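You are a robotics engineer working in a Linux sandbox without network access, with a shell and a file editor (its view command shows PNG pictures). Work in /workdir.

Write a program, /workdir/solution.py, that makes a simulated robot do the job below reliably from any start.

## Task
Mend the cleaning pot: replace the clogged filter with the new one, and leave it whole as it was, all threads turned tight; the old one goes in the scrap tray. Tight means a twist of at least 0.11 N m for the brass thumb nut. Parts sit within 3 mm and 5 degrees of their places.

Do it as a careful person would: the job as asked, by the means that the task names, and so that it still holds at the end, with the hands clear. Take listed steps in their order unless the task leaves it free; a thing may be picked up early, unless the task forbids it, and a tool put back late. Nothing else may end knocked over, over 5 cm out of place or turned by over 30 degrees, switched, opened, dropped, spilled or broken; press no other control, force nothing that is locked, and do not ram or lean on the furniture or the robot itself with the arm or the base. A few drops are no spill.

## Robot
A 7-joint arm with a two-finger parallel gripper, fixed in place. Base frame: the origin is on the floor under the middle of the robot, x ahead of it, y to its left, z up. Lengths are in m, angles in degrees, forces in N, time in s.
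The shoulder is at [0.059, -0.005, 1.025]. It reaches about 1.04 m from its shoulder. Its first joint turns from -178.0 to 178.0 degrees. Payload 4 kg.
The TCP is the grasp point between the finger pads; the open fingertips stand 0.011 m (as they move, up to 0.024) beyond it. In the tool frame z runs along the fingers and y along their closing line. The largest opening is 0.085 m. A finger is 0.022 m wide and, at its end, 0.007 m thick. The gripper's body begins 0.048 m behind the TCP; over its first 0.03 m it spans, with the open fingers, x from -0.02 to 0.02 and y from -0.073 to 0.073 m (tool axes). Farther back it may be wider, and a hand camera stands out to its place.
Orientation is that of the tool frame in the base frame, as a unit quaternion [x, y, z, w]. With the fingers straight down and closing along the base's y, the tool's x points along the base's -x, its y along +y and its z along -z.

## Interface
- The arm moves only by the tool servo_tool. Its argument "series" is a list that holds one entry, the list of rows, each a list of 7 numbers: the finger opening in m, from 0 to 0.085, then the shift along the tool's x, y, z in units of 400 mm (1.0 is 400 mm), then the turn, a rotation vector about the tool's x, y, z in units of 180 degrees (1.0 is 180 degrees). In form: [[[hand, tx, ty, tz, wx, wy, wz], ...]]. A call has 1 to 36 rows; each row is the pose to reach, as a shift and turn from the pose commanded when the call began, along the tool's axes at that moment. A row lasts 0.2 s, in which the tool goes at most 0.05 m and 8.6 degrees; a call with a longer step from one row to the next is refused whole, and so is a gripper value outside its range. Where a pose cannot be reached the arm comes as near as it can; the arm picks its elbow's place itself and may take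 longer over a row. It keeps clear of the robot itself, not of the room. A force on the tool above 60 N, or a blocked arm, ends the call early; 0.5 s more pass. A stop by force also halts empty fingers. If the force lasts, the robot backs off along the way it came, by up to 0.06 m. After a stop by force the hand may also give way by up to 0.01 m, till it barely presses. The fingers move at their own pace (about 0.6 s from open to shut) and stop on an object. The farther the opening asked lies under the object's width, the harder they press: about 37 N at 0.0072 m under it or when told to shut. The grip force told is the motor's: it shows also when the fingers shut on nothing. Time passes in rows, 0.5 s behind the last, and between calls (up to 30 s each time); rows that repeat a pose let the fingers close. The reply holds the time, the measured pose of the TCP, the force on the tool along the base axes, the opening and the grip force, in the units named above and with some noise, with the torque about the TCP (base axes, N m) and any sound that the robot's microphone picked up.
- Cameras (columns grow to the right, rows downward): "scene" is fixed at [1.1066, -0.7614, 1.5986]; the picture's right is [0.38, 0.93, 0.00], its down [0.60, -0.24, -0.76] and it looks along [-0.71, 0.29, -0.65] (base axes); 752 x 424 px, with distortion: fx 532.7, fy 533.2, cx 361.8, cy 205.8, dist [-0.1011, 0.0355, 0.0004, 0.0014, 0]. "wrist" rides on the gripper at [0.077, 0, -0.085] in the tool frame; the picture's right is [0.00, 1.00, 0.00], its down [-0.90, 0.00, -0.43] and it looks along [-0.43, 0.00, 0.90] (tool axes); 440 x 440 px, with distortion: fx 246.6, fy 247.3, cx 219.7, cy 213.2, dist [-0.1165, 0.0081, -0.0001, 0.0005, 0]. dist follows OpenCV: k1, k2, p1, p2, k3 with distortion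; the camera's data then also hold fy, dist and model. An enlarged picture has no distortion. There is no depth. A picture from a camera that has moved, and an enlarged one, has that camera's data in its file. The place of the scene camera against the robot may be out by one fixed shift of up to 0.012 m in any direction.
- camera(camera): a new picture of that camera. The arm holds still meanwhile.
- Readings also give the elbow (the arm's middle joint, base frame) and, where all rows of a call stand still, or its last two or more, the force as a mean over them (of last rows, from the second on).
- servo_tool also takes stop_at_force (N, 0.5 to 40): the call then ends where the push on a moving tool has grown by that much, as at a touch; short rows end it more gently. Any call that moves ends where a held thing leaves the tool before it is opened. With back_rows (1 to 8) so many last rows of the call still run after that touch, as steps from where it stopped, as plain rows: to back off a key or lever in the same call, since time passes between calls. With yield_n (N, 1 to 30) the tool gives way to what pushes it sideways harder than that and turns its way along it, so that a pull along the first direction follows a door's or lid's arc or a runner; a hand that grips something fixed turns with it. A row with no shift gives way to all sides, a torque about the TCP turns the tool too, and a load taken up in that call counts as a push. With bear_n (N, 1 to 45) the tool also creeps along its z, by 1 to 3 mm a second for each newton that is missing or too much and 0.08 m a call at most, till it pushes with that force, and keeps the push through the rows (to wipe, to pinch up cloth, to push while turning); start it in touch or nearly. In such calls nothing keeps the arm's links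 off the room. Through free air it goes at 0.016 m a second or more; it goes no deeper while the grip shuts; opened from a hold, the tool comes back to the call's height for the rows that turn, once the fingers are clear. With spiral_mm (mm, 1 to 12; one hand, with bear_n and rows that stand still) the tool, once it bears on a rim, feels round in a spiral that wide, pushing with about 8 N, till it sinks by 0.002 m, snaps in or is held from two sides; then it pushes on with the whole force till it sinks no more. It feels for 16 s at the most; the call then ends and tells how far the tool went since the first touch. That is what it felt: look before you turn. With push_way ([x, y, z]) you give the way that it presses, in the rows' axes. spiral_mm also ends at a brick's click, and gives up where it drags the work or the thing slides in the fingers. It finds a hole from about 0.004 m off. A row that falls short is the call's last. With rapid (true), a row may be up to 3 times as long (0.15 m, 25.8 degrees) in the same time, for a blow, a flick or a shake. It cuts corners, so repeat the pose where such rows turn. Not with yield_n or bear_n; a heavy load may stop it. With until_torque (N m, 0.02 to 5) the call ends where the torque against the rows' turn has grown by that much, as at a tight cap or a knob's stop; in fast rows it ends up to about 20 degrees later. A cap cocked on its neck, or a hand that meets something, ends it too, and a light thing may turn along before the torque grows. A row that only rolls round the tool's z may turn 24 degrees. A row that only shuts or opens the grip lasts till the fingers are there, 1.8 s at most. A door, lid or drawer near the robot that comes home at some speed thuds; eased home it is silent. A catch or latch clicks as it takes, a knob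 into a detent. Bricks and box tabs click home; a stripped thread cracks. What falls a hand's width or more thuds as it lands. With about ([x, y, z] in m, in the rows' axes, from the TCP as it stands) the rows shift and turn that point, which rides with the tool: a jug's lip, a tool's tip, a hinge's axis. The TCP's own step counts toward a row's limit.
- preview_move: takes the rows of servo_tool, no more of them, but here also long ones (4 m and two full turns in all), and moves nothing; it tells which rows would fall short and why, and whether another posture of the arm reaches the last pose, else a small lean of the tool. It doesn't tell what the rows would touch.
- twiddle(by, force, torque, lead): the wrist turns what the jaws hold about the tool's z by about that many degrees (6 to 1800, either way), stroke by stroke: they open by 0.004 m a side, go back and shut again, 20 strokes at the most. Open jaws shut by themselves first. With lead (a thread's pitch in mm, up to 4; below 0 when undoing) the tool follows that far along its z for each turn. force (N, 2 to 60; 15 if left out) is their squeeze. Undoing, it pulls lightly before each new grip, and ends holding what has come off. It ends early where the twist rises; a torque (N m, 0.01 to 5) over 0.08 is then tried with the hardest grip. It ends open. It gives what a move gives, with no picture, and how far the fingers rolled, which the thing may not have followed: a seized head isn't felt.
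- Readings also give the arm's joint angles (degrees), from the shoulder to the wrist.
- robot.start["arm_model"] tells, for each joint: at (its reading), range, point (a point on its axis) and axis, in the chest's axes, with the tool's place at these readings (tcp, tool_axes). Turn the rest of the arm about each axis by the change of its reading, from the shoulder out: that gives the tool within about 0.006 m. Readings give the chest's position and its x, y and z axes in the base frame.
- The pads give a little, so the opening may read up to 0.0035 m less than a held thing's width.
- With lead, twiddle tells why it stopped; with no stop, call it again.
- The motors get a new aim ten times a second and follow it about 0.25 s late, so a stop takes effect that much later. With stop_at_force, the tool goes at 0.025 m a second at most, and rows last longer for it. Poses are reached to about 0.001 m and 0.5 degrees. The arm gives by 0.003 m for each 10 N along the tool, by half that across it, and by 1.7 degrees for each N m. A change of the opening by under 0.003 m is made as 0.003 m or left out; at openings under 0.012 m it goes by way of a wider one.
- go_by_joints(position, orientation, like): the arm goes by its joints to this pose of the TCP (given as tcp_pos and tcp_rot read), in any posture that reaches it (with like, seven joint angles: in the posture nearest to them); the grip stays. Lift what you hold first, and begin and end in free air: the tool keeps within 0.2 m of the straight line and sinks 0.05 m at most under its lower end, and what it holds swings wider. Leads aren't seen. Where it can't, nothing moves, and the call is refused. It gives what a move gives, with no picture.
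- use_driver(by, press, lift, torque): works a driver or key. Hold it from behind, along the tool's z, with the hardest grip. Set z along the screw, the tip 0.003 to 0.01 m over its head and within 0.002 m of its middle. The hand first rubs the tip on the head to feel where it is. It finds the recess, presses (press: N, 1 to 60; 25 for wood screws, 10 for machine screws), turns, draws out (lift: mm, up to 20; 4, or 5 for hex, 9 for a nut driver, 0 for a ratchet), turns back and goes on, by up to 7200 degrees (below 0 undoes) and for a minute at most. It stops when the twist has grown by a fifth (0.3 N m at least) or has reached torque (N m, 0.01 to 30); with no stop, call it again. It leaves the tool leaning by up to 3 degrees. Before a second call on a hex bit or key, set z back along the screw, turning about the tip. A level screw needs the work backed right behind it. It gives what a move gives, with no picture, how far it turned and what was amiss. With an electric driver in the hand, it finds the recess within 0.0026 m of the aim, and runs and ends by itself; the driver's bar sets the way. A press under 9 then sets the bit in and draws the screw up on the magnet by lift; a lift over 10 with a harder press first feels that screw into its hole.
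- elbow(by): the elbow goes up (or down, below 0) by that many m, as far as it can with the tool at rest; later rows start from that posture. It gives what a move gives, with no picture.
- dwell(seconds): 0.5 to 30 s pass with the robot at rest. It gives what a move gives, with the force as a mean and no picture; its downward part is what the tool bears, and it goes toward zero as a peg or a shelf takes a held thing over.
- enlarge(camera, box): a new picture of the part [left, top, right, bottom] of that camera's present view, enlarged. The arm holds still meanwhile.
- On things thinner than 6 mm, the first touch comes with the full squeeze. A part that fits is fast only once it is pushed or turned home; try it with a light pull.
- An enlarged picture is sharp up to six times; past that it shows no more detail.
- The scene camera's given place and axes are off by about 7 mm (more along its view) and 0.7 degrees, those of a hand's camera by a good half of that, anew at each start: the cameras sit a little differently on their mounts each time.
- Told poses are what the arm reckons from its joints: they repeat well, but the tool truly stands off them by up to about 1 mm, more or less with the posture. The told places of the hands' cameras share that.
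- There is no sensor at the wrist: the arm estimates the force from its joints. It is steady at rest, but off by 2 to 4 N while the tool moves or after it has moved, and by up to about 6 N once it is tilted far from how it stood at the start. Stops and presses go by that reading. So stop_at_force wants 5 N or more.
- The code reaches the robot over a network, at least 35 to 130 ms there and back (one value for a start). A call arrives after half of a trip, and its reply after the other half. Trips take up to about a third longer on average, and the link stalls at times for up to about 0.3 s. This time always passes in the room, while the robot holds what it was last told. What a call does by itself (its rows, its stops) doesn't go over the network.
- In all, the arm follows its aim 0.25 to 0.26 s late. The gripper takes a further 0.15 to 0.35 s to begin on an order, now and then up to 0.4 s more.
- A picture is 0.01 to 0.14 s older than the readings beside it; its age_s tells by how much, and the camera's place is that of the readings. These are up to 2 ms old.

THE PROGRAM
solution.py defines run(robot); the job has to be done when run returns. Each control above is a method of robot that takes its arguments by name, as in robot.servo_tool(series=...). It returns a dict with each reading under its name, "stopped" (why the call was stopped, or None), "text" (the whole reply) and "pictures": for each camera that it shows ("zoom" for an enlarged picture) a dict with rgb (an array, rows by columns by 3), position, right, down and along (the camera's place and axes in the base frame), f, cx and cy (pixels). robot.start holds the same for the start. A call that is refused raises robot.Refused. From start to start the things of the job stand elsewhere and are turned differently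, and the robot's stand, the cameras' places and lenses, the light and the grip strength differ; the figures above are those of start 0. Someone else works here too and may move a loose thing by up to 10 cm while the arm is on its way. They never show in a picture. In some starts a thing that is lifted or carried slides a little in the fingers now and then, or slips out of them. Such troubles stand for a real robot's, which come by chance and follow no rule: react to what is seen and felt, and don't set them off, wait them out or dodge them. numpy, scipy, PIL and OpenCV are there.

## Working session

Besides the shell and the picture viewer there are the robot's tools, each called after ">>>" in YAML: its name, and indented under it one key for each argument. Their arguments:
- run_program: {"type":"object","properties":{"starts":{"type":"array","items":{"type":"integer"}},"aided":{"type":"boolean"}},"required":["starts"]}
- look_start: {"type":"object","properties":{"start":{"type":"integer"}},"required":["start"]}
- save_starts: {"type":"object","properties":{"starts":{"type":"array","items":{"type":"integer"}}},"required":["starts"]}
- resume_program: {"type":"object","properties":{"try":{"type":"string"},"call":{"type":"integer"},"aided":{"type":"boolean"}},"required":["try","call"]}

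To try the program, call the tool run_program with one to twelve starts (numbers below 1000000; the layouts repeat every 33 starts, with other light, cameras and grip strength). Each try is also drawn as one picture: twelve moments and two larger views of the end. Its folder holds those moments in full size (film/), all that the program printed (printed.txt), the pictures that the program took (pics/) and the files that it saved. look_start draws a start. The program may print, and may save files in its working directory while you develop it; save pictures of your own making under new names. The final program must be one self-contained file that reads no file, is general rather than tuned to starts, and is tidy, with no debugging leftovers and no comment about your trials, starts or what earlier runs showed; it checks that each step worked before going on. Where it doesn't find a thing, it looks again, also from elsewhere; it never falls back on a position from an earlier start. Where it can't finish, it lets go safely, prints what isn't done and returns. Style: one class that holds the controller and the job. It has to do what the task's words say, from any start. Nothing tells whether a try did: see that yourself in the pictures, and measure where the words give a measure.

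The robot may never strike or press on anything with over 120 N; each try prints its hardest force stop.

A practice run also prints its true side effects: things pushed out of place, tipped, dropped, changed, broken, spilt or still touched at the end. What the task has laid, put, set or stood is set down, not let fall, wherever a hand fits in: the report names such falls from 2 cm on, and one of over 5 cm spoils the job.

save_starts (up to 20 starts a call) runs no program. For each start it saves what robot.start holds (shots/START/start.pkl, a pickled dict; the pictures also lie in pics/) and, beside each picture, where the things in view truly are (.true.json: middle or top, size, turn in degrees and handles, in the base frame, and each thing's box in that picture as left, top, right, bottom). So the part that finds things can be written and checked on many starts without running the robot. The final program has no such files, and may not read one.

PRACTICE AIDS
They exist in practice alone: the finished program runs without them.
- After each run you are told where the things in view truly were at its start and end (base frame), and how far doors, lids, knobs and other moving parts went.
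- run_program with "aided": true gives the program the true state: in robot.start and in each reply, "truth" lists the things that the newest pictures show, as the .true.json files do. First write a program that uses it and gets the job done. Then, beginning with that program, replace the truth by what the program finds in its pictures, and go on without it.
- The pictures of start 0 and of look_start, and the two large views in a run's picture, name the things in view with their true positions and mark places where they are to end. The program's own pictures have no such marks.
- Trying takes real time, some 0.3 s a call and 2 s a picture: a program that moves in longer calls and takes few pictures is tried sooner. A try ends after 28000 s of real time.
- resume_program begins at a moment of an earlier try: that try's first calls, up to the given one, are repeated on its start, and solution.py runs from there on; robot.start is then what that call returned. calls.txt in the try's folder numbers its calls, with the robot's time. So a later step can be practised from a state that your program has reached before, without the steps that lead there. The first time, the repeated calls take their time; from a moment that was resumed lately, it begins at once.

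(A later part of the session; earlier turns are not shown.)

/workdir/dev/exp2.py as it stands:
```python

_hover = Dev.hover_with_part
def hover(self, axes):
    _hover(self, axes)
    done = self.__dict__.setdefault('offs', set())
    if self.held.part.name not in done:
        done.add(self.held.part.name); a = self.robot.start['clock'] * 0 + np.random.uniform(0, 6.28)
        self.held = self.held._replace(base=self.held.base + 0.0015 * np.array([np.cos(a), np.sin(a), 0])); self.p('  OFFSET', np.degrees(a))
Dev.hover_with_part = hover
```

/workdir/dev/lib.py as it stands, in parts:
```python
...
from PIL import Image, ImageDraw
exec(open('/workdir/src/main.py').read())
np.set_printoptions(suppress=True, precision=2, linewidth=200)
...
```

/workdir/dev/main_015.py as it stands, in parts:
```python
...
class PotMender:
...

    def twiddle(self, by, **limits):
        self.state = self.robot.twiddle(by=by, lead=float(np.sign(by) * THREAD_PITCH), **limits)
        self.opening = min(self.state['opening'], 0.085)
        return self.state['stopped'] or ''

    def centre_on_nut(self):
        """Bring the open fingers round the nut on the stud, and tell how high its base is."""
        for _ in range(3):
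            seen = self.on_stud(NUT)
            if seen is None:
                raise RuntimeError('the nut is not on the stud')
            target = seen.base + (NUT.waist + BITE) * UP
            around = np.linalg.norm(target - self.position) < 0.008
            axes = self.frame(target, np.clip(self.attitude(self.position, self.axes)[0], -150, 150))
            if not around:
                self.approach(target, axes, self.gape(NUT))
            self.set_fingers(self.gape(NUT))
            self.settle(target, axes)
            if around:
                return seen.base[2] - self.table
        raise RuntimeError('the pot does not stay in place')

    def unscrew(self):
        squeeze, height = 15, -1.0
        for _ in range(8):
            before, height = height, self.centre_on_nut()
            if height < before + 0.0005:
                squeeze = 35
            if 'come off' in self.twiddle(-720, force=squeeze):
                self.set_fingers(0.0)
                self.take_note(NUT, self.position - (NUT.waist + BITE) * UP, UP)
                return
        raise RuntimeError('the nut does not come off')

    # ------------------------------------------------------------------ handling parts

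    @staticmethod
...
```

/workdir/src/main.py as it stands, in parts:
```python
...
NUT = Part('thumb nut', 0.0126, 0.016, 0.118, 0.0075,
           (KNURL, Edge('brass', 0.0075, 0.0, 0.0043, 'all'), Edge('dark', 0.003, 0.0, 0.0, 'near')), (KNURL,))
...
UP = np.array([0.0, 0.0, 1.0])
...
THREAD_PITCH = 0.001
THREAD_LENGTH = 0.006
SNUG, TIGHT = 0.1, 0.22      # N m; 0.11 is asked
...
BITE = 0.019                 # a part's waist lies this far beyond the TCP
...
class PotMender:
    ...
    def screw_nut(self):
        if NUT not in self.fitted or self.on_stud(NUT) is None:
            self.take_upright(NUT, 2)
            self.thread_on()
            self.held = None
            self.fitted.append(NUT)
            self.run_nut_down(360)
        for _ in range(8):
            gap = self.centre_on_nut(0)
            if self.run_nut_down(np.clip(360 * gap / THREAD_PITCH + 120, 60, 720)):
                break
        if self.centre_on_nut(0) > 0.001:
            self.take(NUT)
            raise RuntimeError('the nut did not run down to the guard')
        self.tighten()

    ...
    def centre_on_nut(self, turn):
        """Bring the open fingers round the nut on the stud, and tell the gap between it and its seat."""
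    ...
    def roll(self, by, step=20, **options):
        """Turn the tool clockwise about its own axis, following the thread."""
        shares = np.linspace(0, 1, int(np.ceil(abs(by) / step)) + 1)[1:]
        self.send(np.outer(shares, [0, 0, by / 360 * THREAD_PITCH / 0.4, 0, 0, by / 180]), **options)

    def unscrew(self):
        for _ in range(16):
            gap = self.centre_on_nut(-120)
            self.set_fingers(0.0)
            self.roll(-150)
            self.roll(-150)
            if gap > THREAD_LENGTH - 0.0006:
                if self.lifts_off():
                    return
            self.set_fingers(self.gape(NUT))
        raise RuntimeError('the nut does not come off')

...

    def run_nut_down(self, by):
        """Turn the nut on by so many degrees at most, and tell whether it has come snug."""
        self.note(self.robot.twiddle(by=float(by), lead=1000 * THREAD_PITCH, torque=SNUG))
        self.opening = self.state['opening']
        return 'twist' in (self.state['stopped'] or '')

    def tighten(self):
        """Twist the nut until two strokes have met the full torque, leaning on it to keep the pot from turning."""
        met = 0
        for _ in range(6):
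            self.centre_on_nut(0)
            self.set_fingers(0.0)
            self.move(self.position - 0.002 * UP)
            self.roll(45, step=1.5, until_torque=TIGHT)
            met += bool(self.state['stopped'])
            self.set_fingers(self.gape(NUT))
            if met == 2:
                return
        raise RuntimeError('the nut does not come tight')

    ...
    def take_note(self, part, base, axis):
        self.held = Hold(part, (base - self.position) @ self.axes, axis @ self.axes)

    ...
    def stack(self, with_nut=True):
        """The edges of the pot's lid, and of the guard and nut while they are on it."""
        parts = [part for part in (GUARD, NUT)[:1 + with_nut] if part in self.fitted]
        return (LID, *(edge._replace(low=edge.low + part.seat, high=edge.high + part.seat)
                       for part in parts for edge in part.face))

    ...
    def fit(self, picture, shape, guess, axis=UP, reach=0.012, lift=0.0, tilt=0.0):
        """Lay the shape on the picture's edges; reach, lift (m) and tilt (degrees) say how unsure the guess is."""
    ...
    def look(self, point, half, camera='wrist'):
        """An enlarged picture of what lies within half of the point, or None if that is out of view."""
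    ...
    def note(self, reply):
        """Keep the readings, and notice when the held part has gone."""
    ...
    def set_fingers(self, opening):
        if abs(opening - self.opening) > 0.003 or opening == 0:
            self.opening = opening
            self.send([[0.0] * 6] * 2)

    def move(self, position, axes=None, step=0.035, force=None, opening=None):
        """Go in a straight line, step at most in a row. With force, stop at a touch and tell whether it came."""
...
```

```bash
cd /workdir && tail -4 runs/017_start0/log.txt; for s in 0 7 3; do echo == $s; grep -E "roll|gap|track_pot<on_stud<centre|settle" runs/017_start$s/log.txt | cut -c1-150 | sed -e 's/<unscrew.*take//' -e 's/<put_aside//' | awk 'NR>2' | head -48; done
```

```text
  File "solution.py", line 800, in contour
    rise = view @ axis
           ~~~~~^~~~~~
ValueError: matmul: Input operand 1 does not have enough dimensions (has 0, gufunc core with signature (n?,k),(k,m?)->(n?,m?) requires 1)
== 0
  71.9   settle centre_on_nut<centre_on_nut [ 0.31  0.21 -0.08] 0.9s
  71.9   gap -0.08 [1.0, -0.3, -0.9] [('pot', -129.0), ('nut', -129.0)]
  76.3   roll -150 -150.1 None j7 21.3 F [1.9, -2.1, 0.0] T [-0.08, 0.18, -0.05] 
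  79.5   roll -150 -150.1 None j7 165.9 F [-1.2, 0.9, 0.4] T [0.05, 0.18, -0.03] 
  81.9   fit 20 track_pot<on_stud<centre_on_nut<centre_on_nut d [-1.45  0.16  0.  ] q 0.73
  92.4   fit 21 track_pot<on_stud<centre_on_nut<centre_on_nut d [ 0.28 -0.08  0.  ] q 0.76
  96.4   settle centre_on_nut<centre_on_nut [ 0.34  0.59 -0.37] 4.0s
  96.4   gap 0.83 [0.0, 0.0, -1.2] [('pot', -130.0), ('nut', 171.0)]
 101.1   roll -150 -150.1 None j7 16.9 F [2.0, -3.3, 0.5] T [0.11, -0.14, 0.0] 
 104.5   roll -150 -149.8 None j7 164.7 F [-1.4, -1.3, -0.2] T [0.08, 0.0, 0.12] 
 106.9   fit 22 track_pot<on_stud<centre_on_nut<centre_on_nut d [-1.73 -0.6   0.  ] q 0.75
 117.7   fit 23 track_pot<on_stud<centre_on_nut<centre_on_nut d [ 0.38 -0.19  0.  ] q 0.73
 120.3   settle centre_on_nut<centre_on_nut [-0.15  0.02  0.38] 2.6s
 120.3   gap 1.78 [1.6, -0.1, 0.0] [('pot', -130.0), ('nut', 110.0)]
 124.8   roll -150 -150.0 None j7 16.6 F [3.5, -3.7, 0.4] T [-0.12, 0.21, -0.01] 
 128.0   roll -150 -149.7 None j7 164.9 F [0.6, -0.1, -1.2] T [-0.01, -0.01, 0.04] 
 130.4   fit 24 track_pot<on_stud<centre_on_nut<centre_on_nut d [-1.08  0.67  0.  ] q 0.72
 140.9   fit 25 track_pot<on_stud<centre_on_nut<centre_on_nut d [ 0.01 -0.23  0.  ] q 0.76
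 140.9   settle centre_on_nut<centre_on_nut [ 0.3  -0.21 -0.34] 0.0s
 140.9   gap 2.46 [2.8, 0.1, -0.3] [('pot', -131.0), ('nut', 49.0)]
 145.6   roll -150 -149.7 None j7 16.1 F [1.3, -4.4, 0.2] T [0.22, 0.29, 0.01] 
 148.8   roll -150 -150.4 None j7 164.8 F [-2.0, 3.2, 0.1] T [-0.29, 0.17, -0.03] 
 151.2   fit 26 track_pot<on_stud<centre_on_nut<centre_on_nut d [-1.65  1.06  0.  ] q 0.74
 162.1   fit 27 track_pot<on_stud<centre_on_nut<centre_on_nut d [ 0.5  -0.19  0.  ] q 0.76
 164.5   settle centre_on_nut<centre_on_nut [-0.32  0.2  -0.07] 2.4s
 164.5   gap 3.43 [0.9, -0.4, -0.9] [('pot', -133.0), ('nut', -11.0)]
 169.1   roll -150 -150.0 None j7 15.1 F [0.6, -1.6, 0.1] T [-0.08, 0.1, 0.0] 
 172.5   roll -150 -150.1 None j7 164.2 F [-0.6, 0.6, -0.5] T [-0.16, -0.29, -0.01] 
 174.9   fit 28 track_pot<on_stud<centre_on_nut<centre_on_nut d [-0.47  0.41  0.  ] q 0.77
 185.2   fit 29 track_pot<on_stud<centre_on_nut<centre_on_nut d [-0.02 -0.22  0.  ] q 0.74
 186.1   settle centre_on_nut<centre_on_nut [-0.29 -0.13 -0.19] 0.9s
 186.1   gap 4.21 [0.4, 0.8, -0.2] [('pot', -133.0), ('nut', -72.0)]
 190.6   roll -150 -149.9 None j7 15.2 F [1.9, -4.2, -0.3] T [0.13, 0.3, -0.05] 
 193.8   roll -150 -150.3 None j7 164.5 F [0.1, 0.1, 0.0] T [0.25, 0.36, -0.07] 
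 196.0   fit 30 track_pot<on_stud<centre_on_nut<centre_on_nut d [-0.98  1.08  0.  ] q 0.76
 206.6   fit 31 track_pot<on_stud<centre_on_nut<centre_on_nut d [ 0.11 -0.56  0.  ] q 0.73
 208.9   settle centre_on_nut<centre_on_nut [ 0.4  -0.25  0.32] 2.3s
 208.9   gap 4.92 [0.8, -0.6, 0.1] [('pot', -134.0), ('nut', -132.0)]
 213.7   roll -150 -150.6 None j7 13.1 F [2.2, -2.8, 0.1] T [0.02, -0.02, 0.08] 
 216.9   roll -150 -149.8 None j7 162.5 F [0.3, 1.4, -0.6] T [0.06, 0.08, -0.13] 
 219.3   fit 32 track_pot<on_stud<centre_on_nut<centre_on_nut d [-1.06  0.86  0.  ] q 0.73
 229.7   fit 33 track_pot<on_stud<centre_on_nut<centre_on_nut d [ 0.16 -0.39  0.  ] q 0.72
 230.6   settle centre_on_nut<centre_on_nut [-0.18 -0.1  -0.28] 0.9s
 230.6   gap 5.82 [1.3, -1.1, 0.0] [('pot', -135.0), ('nut', 168.0)]
 235.1   roll -150 -150.1 None j7 13.5 F [0.9, -3.3, -0.3] T [-0.16, 0.01, -0.1] 
 238.3   roll -150 -150.1 None j7 162.9 F [1.4, 0.3, -1.0] T [0.02, 0.2, -0.01] 
== 7
  70.8   settle centre_on_nut<centre_on_nut [-0.2  -0.02 -0.86] 0.0s
  70.8   gap -0.06 [-0.4, -0.3, -0.9] [('pot', -159.0), ('nut', -159.0)]
  75.1   roll -150 -150.2 None j7 6.9 F [-2.5, 1.5, -0.4] T [-0.05, -0.11, -0.01] 
  78.3   roll -150 -149.6 None j7 145.4 F [-1.2, -2.9, -1.2] T [-0.15, 0.08, 0.02] 
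  80.7   fit 20 track_pot<on_stud<centre_on_nut<centre_on_nut d [ 0.41 -0.17  0.  ] q 0.76
  91.0   fit 21 track_pot<on_stud<centre_on_nut<centre_on_nut d [-0.37  0.1   0.  ] q 0.73
  93.3   settle centre_on_nut<centre_on_nut [-0.16  0.41 -0.59] 2.3s
  93.3   gap 0.81 [-0.3, 0.3, -1.6] [('pot', -159.0), ('nut', 143.0)]
  97.7   roll -150 -150.1 None j7 -1.3 F [-2.9, 1.0, -1.9] T [-0.22, -0.22, -0.05] 
 100.8   roll -150 -150.0 None j7 143.6 F [-0.2, -2.8, -0.3] T [-0.18, -0.13, 0.05] 
 103.2   fit 22 track_pot<on_stud<centre_on_nut<centre_on_nut d [ 1.52 -0.55  0.  ] q 0.72
 113.5   fit 23 track_pot<on_stud<centre_on_nut<centre_on_nut d [ 0.27 -0.05  0.  ] q 0.74
 113.5   settle centre_on_nut<centre_on_nut [-0.   -0.06  0.56] 0.0s
 113.5   gap 1.66 [-0.3, -0.4, -1.7] [('pot', -155.0), ('nut', 84.0)]
 118.0   roll -150 -150.1 None j7 -2.2 F [-2.2, -0.3, -0.9] T [-0.01, -0.08, 0.08] 
 121.2   roll -150 -150.4 None j7 144.0 F [-0.2, -5.0, 0.1] T [-0.08, -0.14, 0.0] 
 123.6   fit 24 track_pot<on_stud<centre_on_nut<centre_on_nut d [ 1.3  -1.27  0.  ] q 0.74
 133.8   fit 25 track_pot<on_stud<centre_on_nut<centre_on_nut d [-0.03  0.07  0.  ] q 0.76
 136.2   settle centre_on_nut<centre_on_nut [-0.64 -0.24 -0.71] 2.4s
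 136.2   gap 2.49 [-0.5, -0.1, -1.0] [('pot', -151.0), ('nut', 24.0)]
 140.6   roll -150 -150.6 None j7 -2.6 F [-2.7, -0.9, -1.3] T [0.01, 0.03, 0.07] 
 143.8   roll -150 -149.8 None j7 144.2 F [-0.4, -3.0, -1.0] T [-0.05, -0.23, 0.03] 
 146.2   fit 26 track_pot<on_stud<centre_on_nut<centre_on_nut d [1.68 1.27 0.  ] q 0.73
 156.6   fit 27 track_pot<on_stud<centre_on_nut<centre_on_nut d [ 0.14 -0.14  0.  ] q 0.75
 156.6   settle centre_on_nut<centre_on_nut [ 0.03 -0.09 -0.62] 0.0s
 156.6   gap 3.18 [0.1, 0.7, -1.3] [('pot', -149.0), ('nut', -35.0)]
 161.2   roll -150 -150.1 None j7 -4.1 F [-3.1, 1.2, -0.8] T [-0.3, -0.17, -0.08] 
 164.4   roll -150 -149.9 None j7 143.3 F [-4.0, 0.3, -0.3] T [-0.1, -0.22, -0.12] 
 166.8   fit 28 track_pot<on_stud<centre_on_nut<centre_on_nut d [ 0.12 -0.12  0.  ] q 0.76
 177.4   fit 29 track_pot<on_stud<centre_on_nut<centre_on_nut d [-0.04  0.17  0.  ] q 0.74
 177.4   settle centre_on_nut<centre_on_nut [-0.04 -0.28 -0.24] 0.0s
 177.4   gap 4.06 [-0.1, 0.4, -1.1] [('pot', -149.0), ('nut', -94.0)]
 181.9   roll -150 -150.0 None j7 -4.9 F [-3.5, 0.9, -1.0] T [-0.29, -0.29, -0.07] 
 185.1   roll -150 -150.2 None j7 143.0 F [-1.9, -2.9, -1.2] T [0.06, -0.17, 0.03] 
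 187.5   fit 30 track_pot<on_stud<centre_on_nut<centre_on_nut d [1.09 0.94 0.  ] q 0.76
 197.7   fit 31 track_pot<on_stud<centre_on_nut<centre_on_nut d [-0.02 -0.27  0.  ] q 0.69
 197.7   settle centre_on_nut<centre_on_nut [-0.17 -0.34 -0.11] 0.0s
 197.7   gap 4.79 [-1.0, 0.0, -1.1] [('pot', -147.0), ('nut', -154.0)]
 202.3   roll -150 -150.1 None j7 -4.0 F [-1.6, -3.3, -1.1] T [-0.09, -0.02, -0.02] 
 205.6   roll -150 -150.1 None j7 143.3 F [-0.3, -3.5, 0.0] T [-0.03, -0.07, 0.05] 
 208.0   fit 32 track_pot<on_stud<centre_on_nut<centre_on_nut d [ 0.13 -0.12  0.  ] q 0.75
 218.2   fit 33 track_pot<on_stud<centre_on_nut<centre_on_nut d [0.1  0.22 0.  ] q 0.75
 218.2   settle centre_on_nut<centre_on_nut [ 0.22  0.16 -0.19] 0.0s
 218.2   gap 5.81 [-0.1, 1.0, -0.5] [('pot', -147.0), ('nut', 146.0)]
 223.0   roll -150 -149.9 None j7 -5.1 F [-2.3, 1.8, -0.7] T [-0.19, -0.05, -0.15] 
 226.2   roll -150 -150.0 None j7 142.8 F [-0.8, -1.5, -0.5] T [-0.26, -0.09, 0.06] 
== 3
  67.8   settle centre_on_nut<centre_on_nut [ 0.23  0.1  -0.56] 0.9s
  67.8   gap 0.04 [2.3, 2.2, 0.7] [('pot', 131.0), ('nut', 131.0)]
  71.7   roll -150 -150.0 None j7 -25.7 F [-0.5, 4.4, 2.2] T [-0.2, 0.53, -0.05] 
  74.6   roll -150 -150.2 None j7 108.9 F [-1.8, -0.3, 1.8] T [-0.3, 0.11, 0.17] 
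  76.8   fit 18 track_pot<on_stud<centre_on_nut<centre_on_nut d [-0.25 -0.3   0.  ] q 0.69
  87.4   fit 19 track_pot<on_stud<centre_on_nut<centre_on_nut d [-0.02  0.2   0.  ] q 0.72
  89.1   settle centre_on_nut<centre_on_nut [0.07 0.3  0.75] 1.7s
  89.1   gap 0.85 [1.1, 0.1, 1.7] [('pot', 131.0), ('nut', 70.0)]
  93.2   roll -150 -150.0 None j7 -31.4 F [-1.1, 3.3, 1.0] T [0.09, 0.3, 0.14] 
  96.2   roll -150 -150.1 None j7 106.0 F [-0.3, -1.6, 2.6] T [-0.2, 0.37, 0.08] 
  98.6   fit 20 track_pot<on_stud<centre_on_nut<centre_on_nut d [ 0.13 -0.37  0.  ] q 0.71
 109.0   fit 21 track_pot<on_stud<centre_on_nut<centre_on_nut d [-0.39  0.42  0.  ] q 0.74
 109.0   settle centre_on_nut<centre_on_nut [-0.13  0.07 -0.46] 0.0s
 109.0   gap 1.54 [1.4, 2.4, 0.7] [('pot', 131.0), ('nut', 8.0)]
 113.3   roll -150 -150.2 None j7 -31.7 F [-0.2, 1.2, -0.2] T [0.09, 0.26, 0.09] 
 116.3   roll -150 -149.5 None j7 105.3 F [1.7, 1.6, 0.3] T [-0.15, 0.35, 0.07] 
 118.7   fit 22 track_pot<on_stud<centre_on_nut<centre_on_nut d [ 0.05 -0.09  0.  ] q 0.71
 129.0   fit 23 track_pot<on_stud<centre_on_nut<centre_on_nut d [-0.08  0.03  0.  ] q 0.77
 133.0   settle centre_on_nut<centre_on_nut [0.03 0.13 0.29] 4.0s
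 133.0   gap 2.39 [1.5, 0.9, 0.7] [('pot', 131.0), ('nut', -53.0)]
 137.1   roll -150 -150.3 None j7 -32.4 F [1.1, 2.7, 2.0] T [0.04, 0.33, 0.0] 
 140.1   roll -150 -149.8 None j7 104.8 F [0.6, 2.2, 2.9] T [0.01, 0.22, 0.15] 
 142.5   fit 24 track_pot<on_stud<centre_on_nut<centre_on_nut d [ 0.04 -0.03  0.  ] q 0.69
 152.8   fit 25 track_pot<on_stud<centre_on_nut<centre_on_nut d [0.22 0.   0.  ] q 0.74
 152.8   settle centre_on_nut<centre_on_nut [-0.38 -0.09 -0.46] 0.0s
 152.8   gap 3.44 [2.0, -0.1, 0.8] [('pot', 131.0), ('nut', -115.0)]
 157.0   roll -150 -150.0 None j7 -33.7 F [2.0, 0.8, -0.7] T [-0.03, 0.53, 0.05] 
 160.0   roll -150 -150.1 None j7 104.3 F [1.4, 1.8, -0.9] T [-0.09, 0.1, 0.05] 
 162.4   fit 26 track_pot<on_stud<centre_on_nut<centre_on_nut d [0.37 0.75 0.  ] q 0.70
 172.9   fit 27 track_pot<on_stud<centre_on_nut<centre_on_nut d [-0.11  0.08  0.  ] q 0.74
 172.9   settle centre_on_nut<centre_on_nut [-0.08 -0.21  0.17] 0.0s
 172.9   gap 4.07 [1.8, 1.2, 0.3] [('pot', 133.0), ('nut', -179.0)]
 177.4   roll -150 -149.9 None j7 -30.7 F [-0.1, 2.9, 1.4] T [-0.1, 0.51, 0.13] 
 180.5   roll -150 -150.4 None j7 106.2 F [0.4, -2.6, -0.1] T [-0.05, 0.58, -0.04] 
 182.9   fit 28 track_pot<on_stud<centre_on_nut<centre_on_nut d [0.25 0.02 0.  ] q 0.71
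 193.1   fit 29 track_pot<on_stud<centre_on_nut<centre_on_nut d [-0.14  0.02  0.  ] q 0.73
 195.5   settle centre_on_nut<centre_on_nut [ 0.35  0.32 -0.45] 2.4s
 195.5   gap 4.95 [0.9, 0.5, -0.5] [('pot', 133.0), ('nut', 120.0)]
 199.4   roll -150 -150.4 None j7 -37.3 F [1.3, 2.9, 0.4] T [0.09, 0.45, 0.02] 
 202.6   roll -150 -150.1 None j7 102.2 F [1.3, 3.1, -1.1] T [0.05, 0.41, 0.33] 
 205.0   fit 30 track_pot<on_stud<centre_on_nut<centre_on_nut d [-0.98  1.27  0.  ] q 0.72
 215.3   fit 31 track_pot<on_stud<centre_on_nut<centre_on_nut d [ 0.08 -0.13  0.  ] q 0.69
 217.7   settle centre_on_nut<centre_on_nut [-0.4  -0.24 -0.42] 2.4s
 217.7   gap 5.78 [-0.1, 0.8, 0.3] [('pot', 136.0), ('nut', 60.0)]
 221.8   roll -150 -150.0 None j7 -34.3 F [-0.4, 1.7, -0.1] T [-0.04, 0.49, 0.16] 
 224.8   roll -150 -150.0 None j7 103.4 F [0.3, -2.3, 0.5] T [0.04, 0.25, 0.18] 
```

```bash
cd /workdir && python - <<'EOF'
s = open('src/main.py').read()
def rep(a, b, new):
    global s
    i = s.index(a); j = s.index(b, i)
    s = s[:i] + new + s[j:]
def sub(a, b):
    global s
    assert s.count(a) == 1, (a, s.count(a))
    s = s.replace(a, b)
rep("    def unscrew(self):", "    def tighten(self):", '''    def twiddle(self, by, **limits):
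        self.note(self.robot.twiddle(by=float(by), lead=float(np.sign(by) * 1000 * THREAD_PITCH), **limits))
        self.opening = self.state['opening']
        return self.state['stopped'] or ''

    def unscrew(self):
        """Twiddle the nut nearly to the thread's end, and roll it off in one stroke that doesn't tug at the pot."""
        left = np.inf
        for _ in range(10):
            before, left = left, THREAD_LENGTH - self.centre_on_nut(-120)
            if left > 0.0006:
                by = min(720, 360 * (left - 0.0003) / THREAD_PITCH)
                free = 'come off' in self.twiddle(-by, force=15 if left < before - 0.0002 else 35)
            else:
                self.set_fingers(2 * NUT.radius - 0.004)
                self.roll(-150)
                self.roll(-150)
                free = self.lifts_off()
            if free:
                self.set_fingers(0.0)
                self.take_note(NUT, self.position - (NUT.waist + BITE) * UP, UP)
                return
        raise RuntimeError('the nut does not come off')

    def lifts_off(self):
        """Raise the gripped nut a little, and see that the pot stays down."""
        start = self.position
        self.move(start + 0.007 * UP, step=0.002)
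        picture = self.look(self.pot + 0.11 * UP, 0.055)
        pot = self.fit(picture, self.stack(with_nut=False), self.pot, reach=0.003, lift=0.008)
        if pot.quality > 0.35 and pot.base[2] < self.table + 0.002:
            return True
        self.move(start, step=0.002)
        return False

''')
sub("self.run_nut_down(360)", "self.twiddle(360, torque=SNUG)")
sub("if self.run_nut_down(np.clip(360 * gap / THREAD_PITCH + 120, 60, 720)):", "if 'twist' in self.twiddle(np.clip(360 * gap / THREAD_PITCH + 120, 60, 720), torque=SNUG):")
open('src/main.py', 'w').write(s)
t = open('dev/tail.py').read()
t = t.replace("def run_nut_down(self, by):\n        r = super().run_nut_down(by);", "def twiddle(self, by, **k):\n        r = super().twiddle(by, **k);")
open('dev/tail.py', 'w').write(t)
EOF
cat src/main.py dev/tail.py dev/exp2.py > solution.py; python -m pyflakes src/main.py 2>&1 | head
```

```text
python3.13: No module named pyflakes
```

>>> run_program:
  starts: [0,3,7,18]
  aided: true

```text
start 0: the program ran to its end; ended at 696 s after 285 calls; force stops 0; side effects: none; picture: runs/018_start0/film.png
truly, at the start (base frame, m): cleaning pot middle [0.335, -0.637, 0.803], turned -129.0 degrees; new filter middle [0.464, -0.644, 0.753], turned -75.0 degrees; blue filter guard middle [0.333, -0.64, 0.843], turned -129.0 degrees; brass thumb nut middle [0.333, -0.64, 0.866], turned -129.0 degrees; scrap tray top [0.171, -0.611, 0.744], turned 172.0 degrees
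truly, at the end (base frame, m): cleaning pot middle [0.334, -0.637, 0.803], turned -131.0 degrees; new filter middle [0.332, -0.64, 0.841], turned -76.0 degrees; blue filter guard middle [0.332, -0.64, 0.843], turned -131.0 degrees; brass thumb nut middle [0.332, -0.64, 0.866], turned 67.0 degrees; clogged filter middle [0.166, -0.604, 0.757], turned -144.0 degrees; scrap tray top [0.171, -0.611, 0.744], turned 172.0 degrees; scrap tray middle [0.171, -0.611, 0.749], turned 172.0 degrees
The pot is mended and the clogged filter lies in the scrap tray.

start 3: the program ran to its end; ended at 696 s after 319 calls; force stops 0; side effects: none; picture: runs/018_start3/film.png
truly, at the start (base frame, m): cleaning pot middle [0.156, -0.368, 0.803], turned 131.0 degrees; new filter middle [0.311, -0.539, 0.753], turned -97.0 degrees; blue filter guard middle [0.153, -0.366, 0.843], turned 131.0 degrees; brass thumb nut middle [0.153, -0.366, 0.866], turned 131.0 degrees; scrap tray top [0.021, -0.528, 0.744], turned -174.0 degrees; scrap tray middle [0.021, -0.528, 0.749], turned -174.0 degrees
truly, at the end (base frame, m): cleaning pot middle [0.155, -0.367, 0.803], turned 129.0 degrees; new filter middle [0.153, -0.365, 0.841], turned -114.0 degrees; blue filter guard middle [0.154, -0.365, 0.843], turned 129.0 degrees; brass thumb nut middle [0.153, -0.365, 0.866], turned -69.0 degrees; clogged filter middle [0.014, -0.524, 0.757], turned 112.0 degrees; scrap tray top [0.021, -0.528, 0.744], turned -174.0 degrees; scrap tray middle [0.021, -0.528, 0.749], turned -174.0 degrees
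Setback (take the thumb nut off): the thumb nut slipped out of the fingers
Setback (fit the new filter): the new filter is no longer where it was
The pot is mended and the clogged filter lies in the scrap tray.

start 7: the program ran to its end; ended at 697 s after 289 calls; force stops 0; side effects: none; picture: runs/018_start7/film.png
truly, at the start (base frame, m): cleaning pot middle [0.174, -0.594, 0.803], turned -159.0 degrees; new filter middle [0.317, -0.643, 0.753], turned -70.0 degrees; blue filter guard middle [0.17, -0.596, 0.843], turned -159.0 degrees; brass thumb nut middle [0.17, -0.596, 0.866], turned -159.0 degrees; clogged filter middle [0.17, -0.596, 0.841], turned -159.0 degrees; scrap tray top [0.01, -0.62, 0.744], turned 161.0 degrees
truly, at the end (base frame, m): cleaning pot middle [0.174, -0.594, 0.803], turned -159.0 degrees; new filter middle [0.171, -0.595, 0.841], turned -81.0 degrees; blue filter guard middle [0.171, -0.595, 0.843], turned -157.0 degrees; brass thumb nut middle [0.171, -0.595, 0.866], turned -90.0 degrees; clogged filter middle [0.015, -0.617, 0.757], turned -172.0 degrees; scrap tray top [0.01, -0.62, 0.744], turned 161.0 degrees; scrap tray middle [0.01, -0.62, 0.749], turned 161.0 degrees
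The pot is mended and the clogged filter lies in the scrap tray.

start 18: the program ran to its end; ended at 729 s after 296 calls; force stops 0; side effects: none; picture: runs/018_start18/film.png
truly, at the start (base frame, m): cleaning pot middle [0.195, -0.684, 0.803], turned 166.0 degrees; new filter middle [0.375, -0.62, 0.753], turned -79.0 degrees; blue filter guard middle [0.192, -0.683, 0.843], turned 166.0 degrees; brass thumb nut middle [0.192, -0.683, 0.866], turned 166.0 degrees; scrap tray top [0.065, -0.638, 0.744], turned -180.0 degrees
truly, at the end (base frame, m): cleaning pot middle [0.196, -0.684, 0.803], turned 166.0 degrees; new filter middle [0.192, -0.683, 0.841], turned -81.0 degrees; blue filter guard middle [0.193, -0.683, 0.843], turned 167.0 degrees; brass thumb nut middle [0.193, -0.683, 0.866], turned -163.0 degrees; clogged filter middle [0.056, -0.642, 0.757], turned 155.0 degrees; scrap tray top [0.065, -0.638, 0.744], turned -180.0 degrees; scrap tray middle [0.065, -0.638, 0.749], turned -180.0 degrees
Setback (fit the new filter): the new filter is no longer where it was
The pot is mended and the clogged filter lies in the scrap tray.
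```

```bash
cd /workdir; for s in 0 3 7 18; do echo == $s; grep -E "roll|gap|twiddle|lifts_off|OFFSET|stop (move<)?thread_on|Setback|held" runs/018_start$s/log.txt | sed -e 's/stopped in row//' -e 's/: the force on the tool c.*//' | awk '/OFFSET/{f=1} f||!/held/' | cut -c1-260 | grep -v "held.*0.0[0-9]*$"; done
```

```text
== 0
  70.0   gap -0.02 [0.3, 0.9, -1.3] [('pot', -129.0), ('nut', -129.0)]
 130.2   twiddle -720 None -720.0 [0.3316, -0.6395, 0.8872] j7 59.5 [('pot', -129.0, 0, 0.803), ('nut', -130.0, 0, 0.868)]
 138.4   gap 2.30 [0.8, -1.2, -0.4] [('pot', -129.0), ('nut', -130.0)]
 198.6   twiddle -720 None -720.0 [0.3317, -0.6399, 0.8877] j7 60.2 [('pot', -129.0, 0, 0.803), ('nut', -132.0, 0, 0.87)]
 211.0   gap 4.38 [1.0, 0.1, 0.3] [('pot', -129.0), ('nut', -132.0)]
 253.8   twiddle -473.6521722220739 None -474.0 [0.3316, -0.6406, 0.8897] j7 -4.1 [('pot', -129.0, 0, 0.803), ('nut', -18.0, 0, 0.871)]
 260.1   gap 5.55 [1.5, 0.0, -1.3] [('pot', -129.0), ('nut', -18.0)]
 264.9   roll -150 -150.0 None j7 22.8 F [1.7, -3.2, 0.3] T [-0.01, 0.09, -0.05] 
 268.1   roll -150 -150.1 None j7 166.8 F [0.2, 0.5, -0.4] T [0.31, 0.28, 0.0] 
 270.6   fit 25 lifts_off<unscrew<take<put_aside d [-1.65  0.87 -0.34] q 0.68
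 378.9   OFFSET 334.7144766709398
 383.5   stop move<thread_on<fit_on [0.328, -0.6352, 0.8872] [2.4, -0.8, -0.2]  10: the force on the tool []
 388.3   stop thread_on<fit_on [0.3286, -0.6359, 0.8591] [1.0, 0.1, 0.2]  5: it sank and bears again, or is held from two sides; the commanded pose is now the measured one ['the tool went since the first touch: [0.0007, -0.0008, -0.0278]']
 414.0   OFFSET 126.31321149921583
 420.5   stop move<thread_on<fit_on [0.3313, -0.639, 0.8745] [1.0, -0.2, -0.1]  4: the force on the tool  []
 425.6   stop thread_on<fit_on [0.3302, -0.6379, 0.8634] [0.4, -0.3, 0.9]  5: it sank and bears again, or is held from two sides; the commanded pose is now the measured one ['the tool went since the first touch: [-0.0011, 0.0012, -0.011]']
 450.2   OFFSET 102.44593389405401
 454.5   stop move<thread_on<screw_nut [0.3302, -0.6379, 0.8918] [-0.7, -0.1, -2.8]  5: the force on the tool  []
 471.6   stop thread_on<screw_nut [0.3296, -0.638, 0.8893] [1.1, 0.9, 4.8]  ['the tool went since the first touch: [-0.0019, -0.0004, -0.0032]']
 505.0   twiddle 360 None 360.0 [0.3303, -0.6391, 0.8883] j7 -3.0 [('pot', -130.0, 0, 0.803), ('nut', 99.0, 0, 0.871)]
 507.1   gap 4.94 [2.0, 0.5, -1.8] [('pot', -130.0), ('nut', 99.0)]
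 566.9   twiddle 720.0 None 720.0 [0.3305, -0.6388, 0.8865] j7 0.4 [('pot', -130.0, 0, 0.803), ('nut', 98.0, 0, 0.869)]
 568.9   gap 3.15 [0.5, -0.2, -0.1] [('pot', -130.0), ('nut', 98.0)]
 628.0   twiddle 720.0 None 720.0 [0.3304, -0.6388, 0.8834] j7 1.2 [('pot', -130.0, 0, 0.803), ('nut', 98.0, 0, 0.867)]
 633.0   gap 1.05 [0.6, -0.6, -0.7] [('pot', -130.0), ('nut', 98.0)]
 673.7   twiddle 496.32376146782053 the twist at the wrist rose to the torque asked for 372.0 [0.3309, -0.639, 0.8832] j7 39.6 [('pot', -130.0, 0, 0.803), ('nut', 78.0, 0, 0.866)]
 677.8   gap -0.01 [0.5, 0.1, -1.3] [('pot', -130.0), ('nut', 78.0)]
 679.0   gap -0.04 [0.4, 0.1, -1.3] [('pot', -130.0), ('nut', 78.0)]
 684.4   stop roll<roll<tighten<screw_nut [0.3305, -0.6383, 0.8835] [2.3, -0.5, 0.1]  9: the torque grew by the []
 684.4   roll 45 11.2  9: the torque grew by the amount asked; the commanded pose is now the measured one j7 -8.9 F [2.3, -0.5, 0.1] T [0.02, 0.28, -0.18] [('pot', -131.0, 0, 0.803), ('nut', 66.0, 0, 0.866)]
 689.7   gap -0.09 [1.8, -0.3, -1.2] [('pot', -131.0), ('nut', 66.0)]
 692.9   stop roll<roll<tighten<screw_nut [0.33, -0.6382, 0.8836] [2.0, -0.1, 0.1]  3: the torque grew by the []
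 692.9   roll 45 1.5  3: the torque grew by the amount asked; the commanded pose is now the measured one j7 0.4 F [2.0, -0.1, 0.1] T [-0.15, 0.32, -0.04] [('pot', -131.0, 0, 0.803), ('nut', 67.0, 0, 0.866)]
== 3
  66.4   gap 0.13 [1.7, 0.4, 0.4] [('pot', 131.0), ('nut', 131.0)]
 125.3   twiddle -720 None -720.0 [0.1534, -0.3655, 0.8868] j7 52.1 [('pot', 131.0, 0, 0.803), ('nut', 129.0, 0, 0.868)]
 133.7   gap 1.75 [2.0, 0.4, -0.9] [('pot', 131.0), ('nut', 129.0)]
 192.9   twiddle -720 None -720.0 [0.1522, -0.3653, 0.8898] j7 61.9 [('pot', 131.0, 0, 0.803), ('nut', 127.0, 0, 0.87)]
 201.1   gap 4.00 [0.5, 2.2, 0.1] [('pot', 131.0), ('nut', 127.0)]
 246.1   twiddle -612.3796251194987 None -612.0 [0.153, -0.3655, 0.8913] j7 126.0 [('pot', 131.0, 0, 0.803), ('nut', 18.0, 0, 0.872)]
 256.3   gap 5.64 [2.2, 0.5, 0.3] [('pot', 131.0), ('nut', 18.0)]
 260.3   roll -150 -150.2 None j7 -8.4 F [0.9, 0.3, 0.1] T [0.15, 0.46, 0.19] 
 263.1   roll -150 -150.1 None j7 113.6 F [1.9, -0.9, -1.5] T [0.18, 0.35, -0.07] 
 265.5   fit 24 lifts_off<unscrew<take<put_aside d [-0.39 -0.13 -0.15] q 0.69
Setback (take the thumb nut off): the thumb nut slipped out of the fingers
Setback (fit the new filter): the new filter is no longer where it was
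 415.9   OFFSET 13.161001965289147
 419.4   stop move<thread_on<fit_on [0.1528, -0.3643, 0.8863] [1.5, 0.6, 1.3]  9: the force on the tool  []
 424.4   stop thread_on<fit_on [0.153, -0.3647, 0.8583] [1.4, 1.3, -0.1]  5: it sank and bears again, or is held from two sides; the commanded pose is now the measured one ['the tool went since the first touch: [-0.0002, -0.0005, -0.0279]']
 449.2   OFFSET 14.526428189695231
 456.7   stop move<thread_on<fit_on [0.1529, -0.3643, 0.8624] [1.0, 1.6, 0.4]  9: the force on the tool  []
 482.4   OFFSET 6.109979852541083
 487.4   stop move<thread_on<screw_nut [0.1532, -0.3659, 0.8906] [1.6, 1.1, -1.6]  6: the force on the tool  []
 512.0   twiddle 360 None 360.0 [0.1525, -0.3649, 0.89] j7 -135.6 [('pot', 129.0, 0, 0.803), ('nut', -59.0, 0, 0.871)]
 522.6   gap 4.81 [0.6, -1.1, -0.4] [('pot', 129.0), ('nut', -59.0)]
 572.4   twiddle 720.0 None 720.0 [0.1527, -0.3654, 0.888] j7 -135.5 [('pot', 129.0, 0, 0.803), ('nut', -61.0, 0, 0.869)]
 583.1   gap 2.88 [1.8, 1.2, -0.1] [('pot', 129.0), ('nut', -61.0)]
 632.3   twiddle 720.0 None 720.0 [0.1523, -0.3643, 0.8859] j7 -134.6 [('pot', 129.0, 0, 0.803), ('nut', -61.0, 0, 0.867)]
 640.8   gap 0.81 [1.8, -0.2, 0.1] [('pot', 129.0), ('nut', -61.0)]
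 671.6   twiddle 410.38639146168777 the twist at the wrist rose to the torque asked for 347.0 [0.1525, -0.3644, 0.8853] j7 -88.2 [('pot', 129.0, 0, 0.803), ('nut', -63.0, 0, 0.866)]
 677.9   gap -0.26 [2.2, 0.2, -0.1] [('pot', 129.0), ('nut', -63.0)]
 679.0   gap -0.29 [2.2, 0.0, 0.0] [('pot', 129.0), ('nut', -63.0)]
 684.0   stop roll<roll<tighten<screw_nut [0.1529, -0.3647, 0.8846] [1.4, -0.4, 0.2]  5: the torque grew by the []
 684.0   roll 45 5.5  5: the torque grew by the amount asked; the commanded pose is now the measured one j7 9.1 F [1.4, -0.4, 0.2] T [-0.08, 0.37, 0.07] [('pot', 129.0, 0, 0.803), ('nut', -67.0, 0, 0.866)]
 687.4   gap -0.12 [1.2, -0.1, 0.3] [('pot', 129.0), ('nut', -67.0)]
 692.0   stop roll<roll<tighten<screw_nut [0.153, -0.3652, 0.8845] [1.4, 0.0, -0.2]  6: the torque grew by the []
 692.0   roll 45 7.9  6: the torque grew by the amount asked; the commanded pose is now the measured one j7 7.0 F [1.4, 0.0, -0.2] T [0.11, 0.37, 0.0] [('pot', 129.0, 0, 0.803), ('nut', -69.0, 0, 0.866)]
== 7
  72.7   gap 0.03 [-0.9, -0.3, -0.3] [('pot', -159.0), ('nut', -159.0)]
 133.0   twiddle -720 None -720.0 [0.1713, -0.596, 0.8881] j7 55.6 [('pot', -159.0, 0, 0.803), ('nut', -156.0, 0, 0.868)]
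 141.2   gap 2.06 [-0.3, 0.5, -0.8] [('pot', -159.0), ('nut', -156.0)]
 201.3   twiddle -720 None -720.0 [0.1707, -0.5959, 0.8884] j7 60.6 [('pot', -159.0, 0, 0.803), ('nut', -155.0, 0, 0.87)]
 209.5   gap 3.80 [-0.4, -0.8, -1.0] [('pot', -159.0), ('nut', -155.0)]
 268.8   twiddle -683.2980779192117 None -683.0 [0.1708, -0.5958, 0.8915] j7 28.7 [('pot', -159.0, 0, 0.803), ('nut', 168.0, 0, 0.872)]
 277.2   gap 5.79 [-0.6, 0.6, -0.4] [('pot', -159.0), ('nut', 168.0)]
 280.9   roll -150 -150.4 None j7 -0.1 F [-0.5, 5.6, -0.1] T [-0.14, -0.21, 0.05] 
 284.1   roll -150 -150.0 None j7 144.8 F [-1.1, -0.6, -2.2] T [-0.26, -0.04, 0.03] 
 286.5   fit 26 lifts_off<unscrew<take<put_aside d [0.51 0.18 0.61] q 0.62
 389.2   OFFSET 221.50203456471326
 394.1   stop move<thread_on<fit_on [0.1713, -0.5973, 0.8995] [-0.7, 1.0, -0.3]  5: the force on the tool  []
 402.3   stop thread_on<fit_on [0.1714, -0.5948, 0.8606] [-0.4, 0.2, 0.1]  5: it sank and bears again, or is held from two sides; the commanded pose is now the measured one ['the tool went since the first touch: [0.0001, 0.0026, -0.0388]']
 425.1   OFFSET 293.7544106540389
 432.8   stop move<thread_on<fit_on [0.1712, -0.5959, 0.8634] [-0.3, 1.0, 0.1]  11: the force on the tool []
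 459.3   OFFSET 117.82999223919852
 463.5   stop move<thread_on<screw_nut [0.1734, -0.5967, 0.8931] [-0.3, 0.9, -0.3]  5: the force on the tool  []
 480.7   stop thread_on<screw_nut [0.1709, -0.5946, 0.8892] [-3.5, 2.0, 7.2]  ['the tool went since the first touch: [-0.0025, 0.002, -0.004]']
 504.6   twiddle 360 None 360.0 [0.1708, -0.5962, 0.8884] j7 -162.8 [('pot', -158.0, 0, 0.803), ('nut', -65.0, 0, 0.871)]
 515.5   gap 5.25 [-0.2, 1.0, -0.3] [('pot', -158.0), ('nut', -65.0)]
 565.0   twiddle 720.0 None 720.0 [0.1707, -0.5953, 0.8887] j7 -156.6 [('pot', -158.0, 0, 0.803), ('nut', -65.0, 0, 0.869)]
 573.3   gap 3.16 [-0.6, 1.8, -1.3] [('pot', -158.0), ('nut', -65.0)]
 623.7   twiddle 720.0 None 720.0 [0.1704, -0.5957, 0.8863] j7 -155.1 [('pot', -158.0, 0, 0.803), ('nut', -64.0, 0, 0.867)]
 632.7   gap 1.25 [-1.0, 1.0, -1.1] [('pot', -158.0), ('nut', -64.0)]
 672.5   twiddle 568.5155446860789 the twist at the wrist rose to the torque asked for 361.0 [0.1705, -0.5954, 0.8859] j7 -3.1 [('pot', -158.0, 0, 0.803), ('nut', -76.0, 0, 0.866)]
 675.4   gap 0.07 [-0.6, 1.9, 0.1] [('pot', -158.0), ('nut', -76.0)]
 676.4   gap 0.20 [-0.6, 1.9, 0.1] [('pot', -158.0), ('nut', -76.0)]
 684.1   stop roll<roll<tighten<screw_nut [0.1712, -0.5957, 0.8848] [-1.8, 0.5, 0.7]  13: the torque grew by th []
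 684.1   roll 45 17.8  13: the torque grew by the amount asked; the commanded pose is now the measured one j7 -9.6 F [-1.8, 0.5, 0.7] T [-0.14, -0.19, -0.05] [('pot', -158.0, 0, 0.803), ('nut', -83.0, 0, 0.866)]
 689.3   gap -0.13 [-0.9, 1.2, -0.6] [('pot', -158.0), ('nut', -83.0)]
 693.5   stop roll<roll<tighten<screw_nut [0.1712, -0.595, 0.8847] [-1.3, 0.9, 0.4]  6: the torque grew by the []
 693.5   roll 45 5.8  6: the torque grew by the amount asked; the commanded pose is now the measured one j7 1.3 F [-1.3, 0.9, 0.4] T [-0.1, -0.15, 0.07] [('pot', -159.0, 0, 0.803), ('nut', -90.0, 0, 0.866)]
== 18
  68.8   gap 0.02 [0.3, -1.5, 1.0] [('pot', 166.0), ('nut', 166.0)]
 129.5   twiddle -720 None -720.0 [0.1924, -0.6829, 0.8869] j7 59.3 [('pot', 166.0, 0, 0.803), ('nut', 166.0, 0, 0.868)]
 137.7   gap 2.16 [0.1, 0.9, 1.3] [('pot', 166.0), ('nut', 166.0)]
 197.8   twiddle -720 None -720.0 [0.1929, -0.6833, 0.8874] j7 60.0 [('pot', 166.0, 0, 0.803), ('nut', 166.0, 0, 0.87)]
 205.9   gap 3.91 [-0.1, 0.4, 1.2] [('pot', 166.0), ('nut', 166.0)]
 264.9   twiddle -645.9481187031231 None -646.0 [0.1922, -0.6834, 0.8915] j7 -11.8 [('pot', 166.0, 0, 0.803), ('nut', 92.0, 0, 0.872)]
 270.8   gap 5.87 [-0.7, 0.0, -0.5] [('pot', 166.0), ('nut', 92.0)]
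 275.3   roll -150 -150.1 None j7 23.3 F [-0.1, 0.4, 0.4] T [0.03, 0.0, 0.05] 
 278.4   roll -150 -149.8 None j7 168.0 F [1.6, 3.5, 1.9] T [0.12, 0.22, 0.05] 
 280.8   fit 24 lifts_off<unscrew<take<put_aside d [ 0.22 -0.32 -0.32] q 0.66
Setback (fit the new filter): the new filter is no longer where it was
 412.8   OFFSET 175.5445804241589
 417.8   stop move<thread_on<fit_on [0.1931, -0.6867, 0.8983] [-0.6, -0.3, 0.8]  4: the force on the tool  []
 422.4   stop thread_on<fit_on [0.1919, -0.6841, 0.8874] [0.1, -0.2, 1.1]  5: it sank and bears again, or is held from two sides; the commanded pose is now the measured one ['the tool went since the first touch: [-0.001, 0.0022, -0.0111]']
 428.3   stop thread_on<fit_on [0.1922, -0.6837, 0.8593] [0.6, -0.5, 0.2]  5: it sank and bears again, or is held from two sides; the commanded pose is now the measured one ['the tool went since the first touch: [0.0, 0.0005, -0.028]']
 453.2   OFFSET 325.8115660875308
 461.5   stop move<thread_on<fit_on [0.1919, -0.6828, 0.8642] [0.0, 0.3, 1.0]  9: the force on the tool  []
 489.3   OFFSET 271.2327330755731
 493.1   stop move<thread_on<screw_nut [0.191, -0.685, 0.8935] [-0.4, 0.1, 0.3]  6: the force on the tool  []
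 510.2   stop thread_on<screw_nut [0.1922, -0.684, 0.8903] [-1.2, 0.9, 6.3]  ['the tool went since the first touch: [0.001, 0.0012, -0.0034]']
 543.6   twiddle 360 None 360.0 [0.192, -0.6832, 0.8895] j7 -1.9 [('pot', 166.0, 0, 0.803), ('nut', -153.0, 0, 0.871)]
 547.2   gap 5.01 [-0.2, -0.1, -0.4] [('pot', 166.0), ('nut', -153.0)]
 606.9   twiddle 720.0 None 720.0 [0.1922, -0.6832, 0.8875] j7 0.5 [('pot', 166.0, 0, 0.803), ('nut', -155.0, 0, 0.869)]
 608.8   gap 2.89 [-0.6, -0.4, 1.2] [('pot', 166.0), ('nut', -155.0)]
 667.6   twiddle 720.0 None 720.0 [0.1918, -0.683, 0.8853] j7 2.2 [('pot', 166.0, 0, 0.803), ('nut', -154.0, 0, 0.867)]
 669.7   gap 0.78 [-0.8, -1.7, -0.3] [('pot', 166.0), ('nut', -154.0)]
 708.9   twiddle 401.57087802417544 the twist at the wrist rose to the torque asked for 348.0 [0.1922, -0.6833, 0.8851] j7 -3.8 [('pot', 166.0, 0, 0.803), ('nut', -161.0, 0, 0.866)]
 710.9   gap -0.32 [0.1, -2.0, -0.4] [('pot', 166.0), ('nut', -161.0)]
 712.8   gap -0.00 [-0.9, -1.5, -0.2] [('pot', 166.0), ('nut', -161.0)]
 717.0   stop roll<roll<tighten<screw_nut [0.1921, -0.6833, 0.8841] [-0.1, -1.8, 0.5]  5: the torque grew by the []
 717.0   roll 45 5.0  5: the torque grew by the amount asked; the commanded pose is now the measured one j7 -3.0 F [-0.1, -1.8, 0.5] T [0.15, -0.03, 0.08] [('pot', 166.0, 0, 0.803), ('nut', -161.0, 0, 0.866)]
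 721.7   gap -0.12 [-0.2, -0.2, 0.3] [('pot', 166.0), ('nut', -161.0)]
 725.9   stop roll<roll<tighten<screw_nut [0.1925, -0.6833, 0.8834] [1.0, -0.6, 0.2]  6: the torque grew by the []
 725.9   roll 45 7.2  6: the torque grew by the amount asked; the commanded pose is now the measured one j7 -5.1 F [1.0, -0.6, 0.2] T [0.25, 0.12, -0.03] [('pot', 166.0, 0, 0.803), ('nut', -163.0, 0, 0.866)]
```

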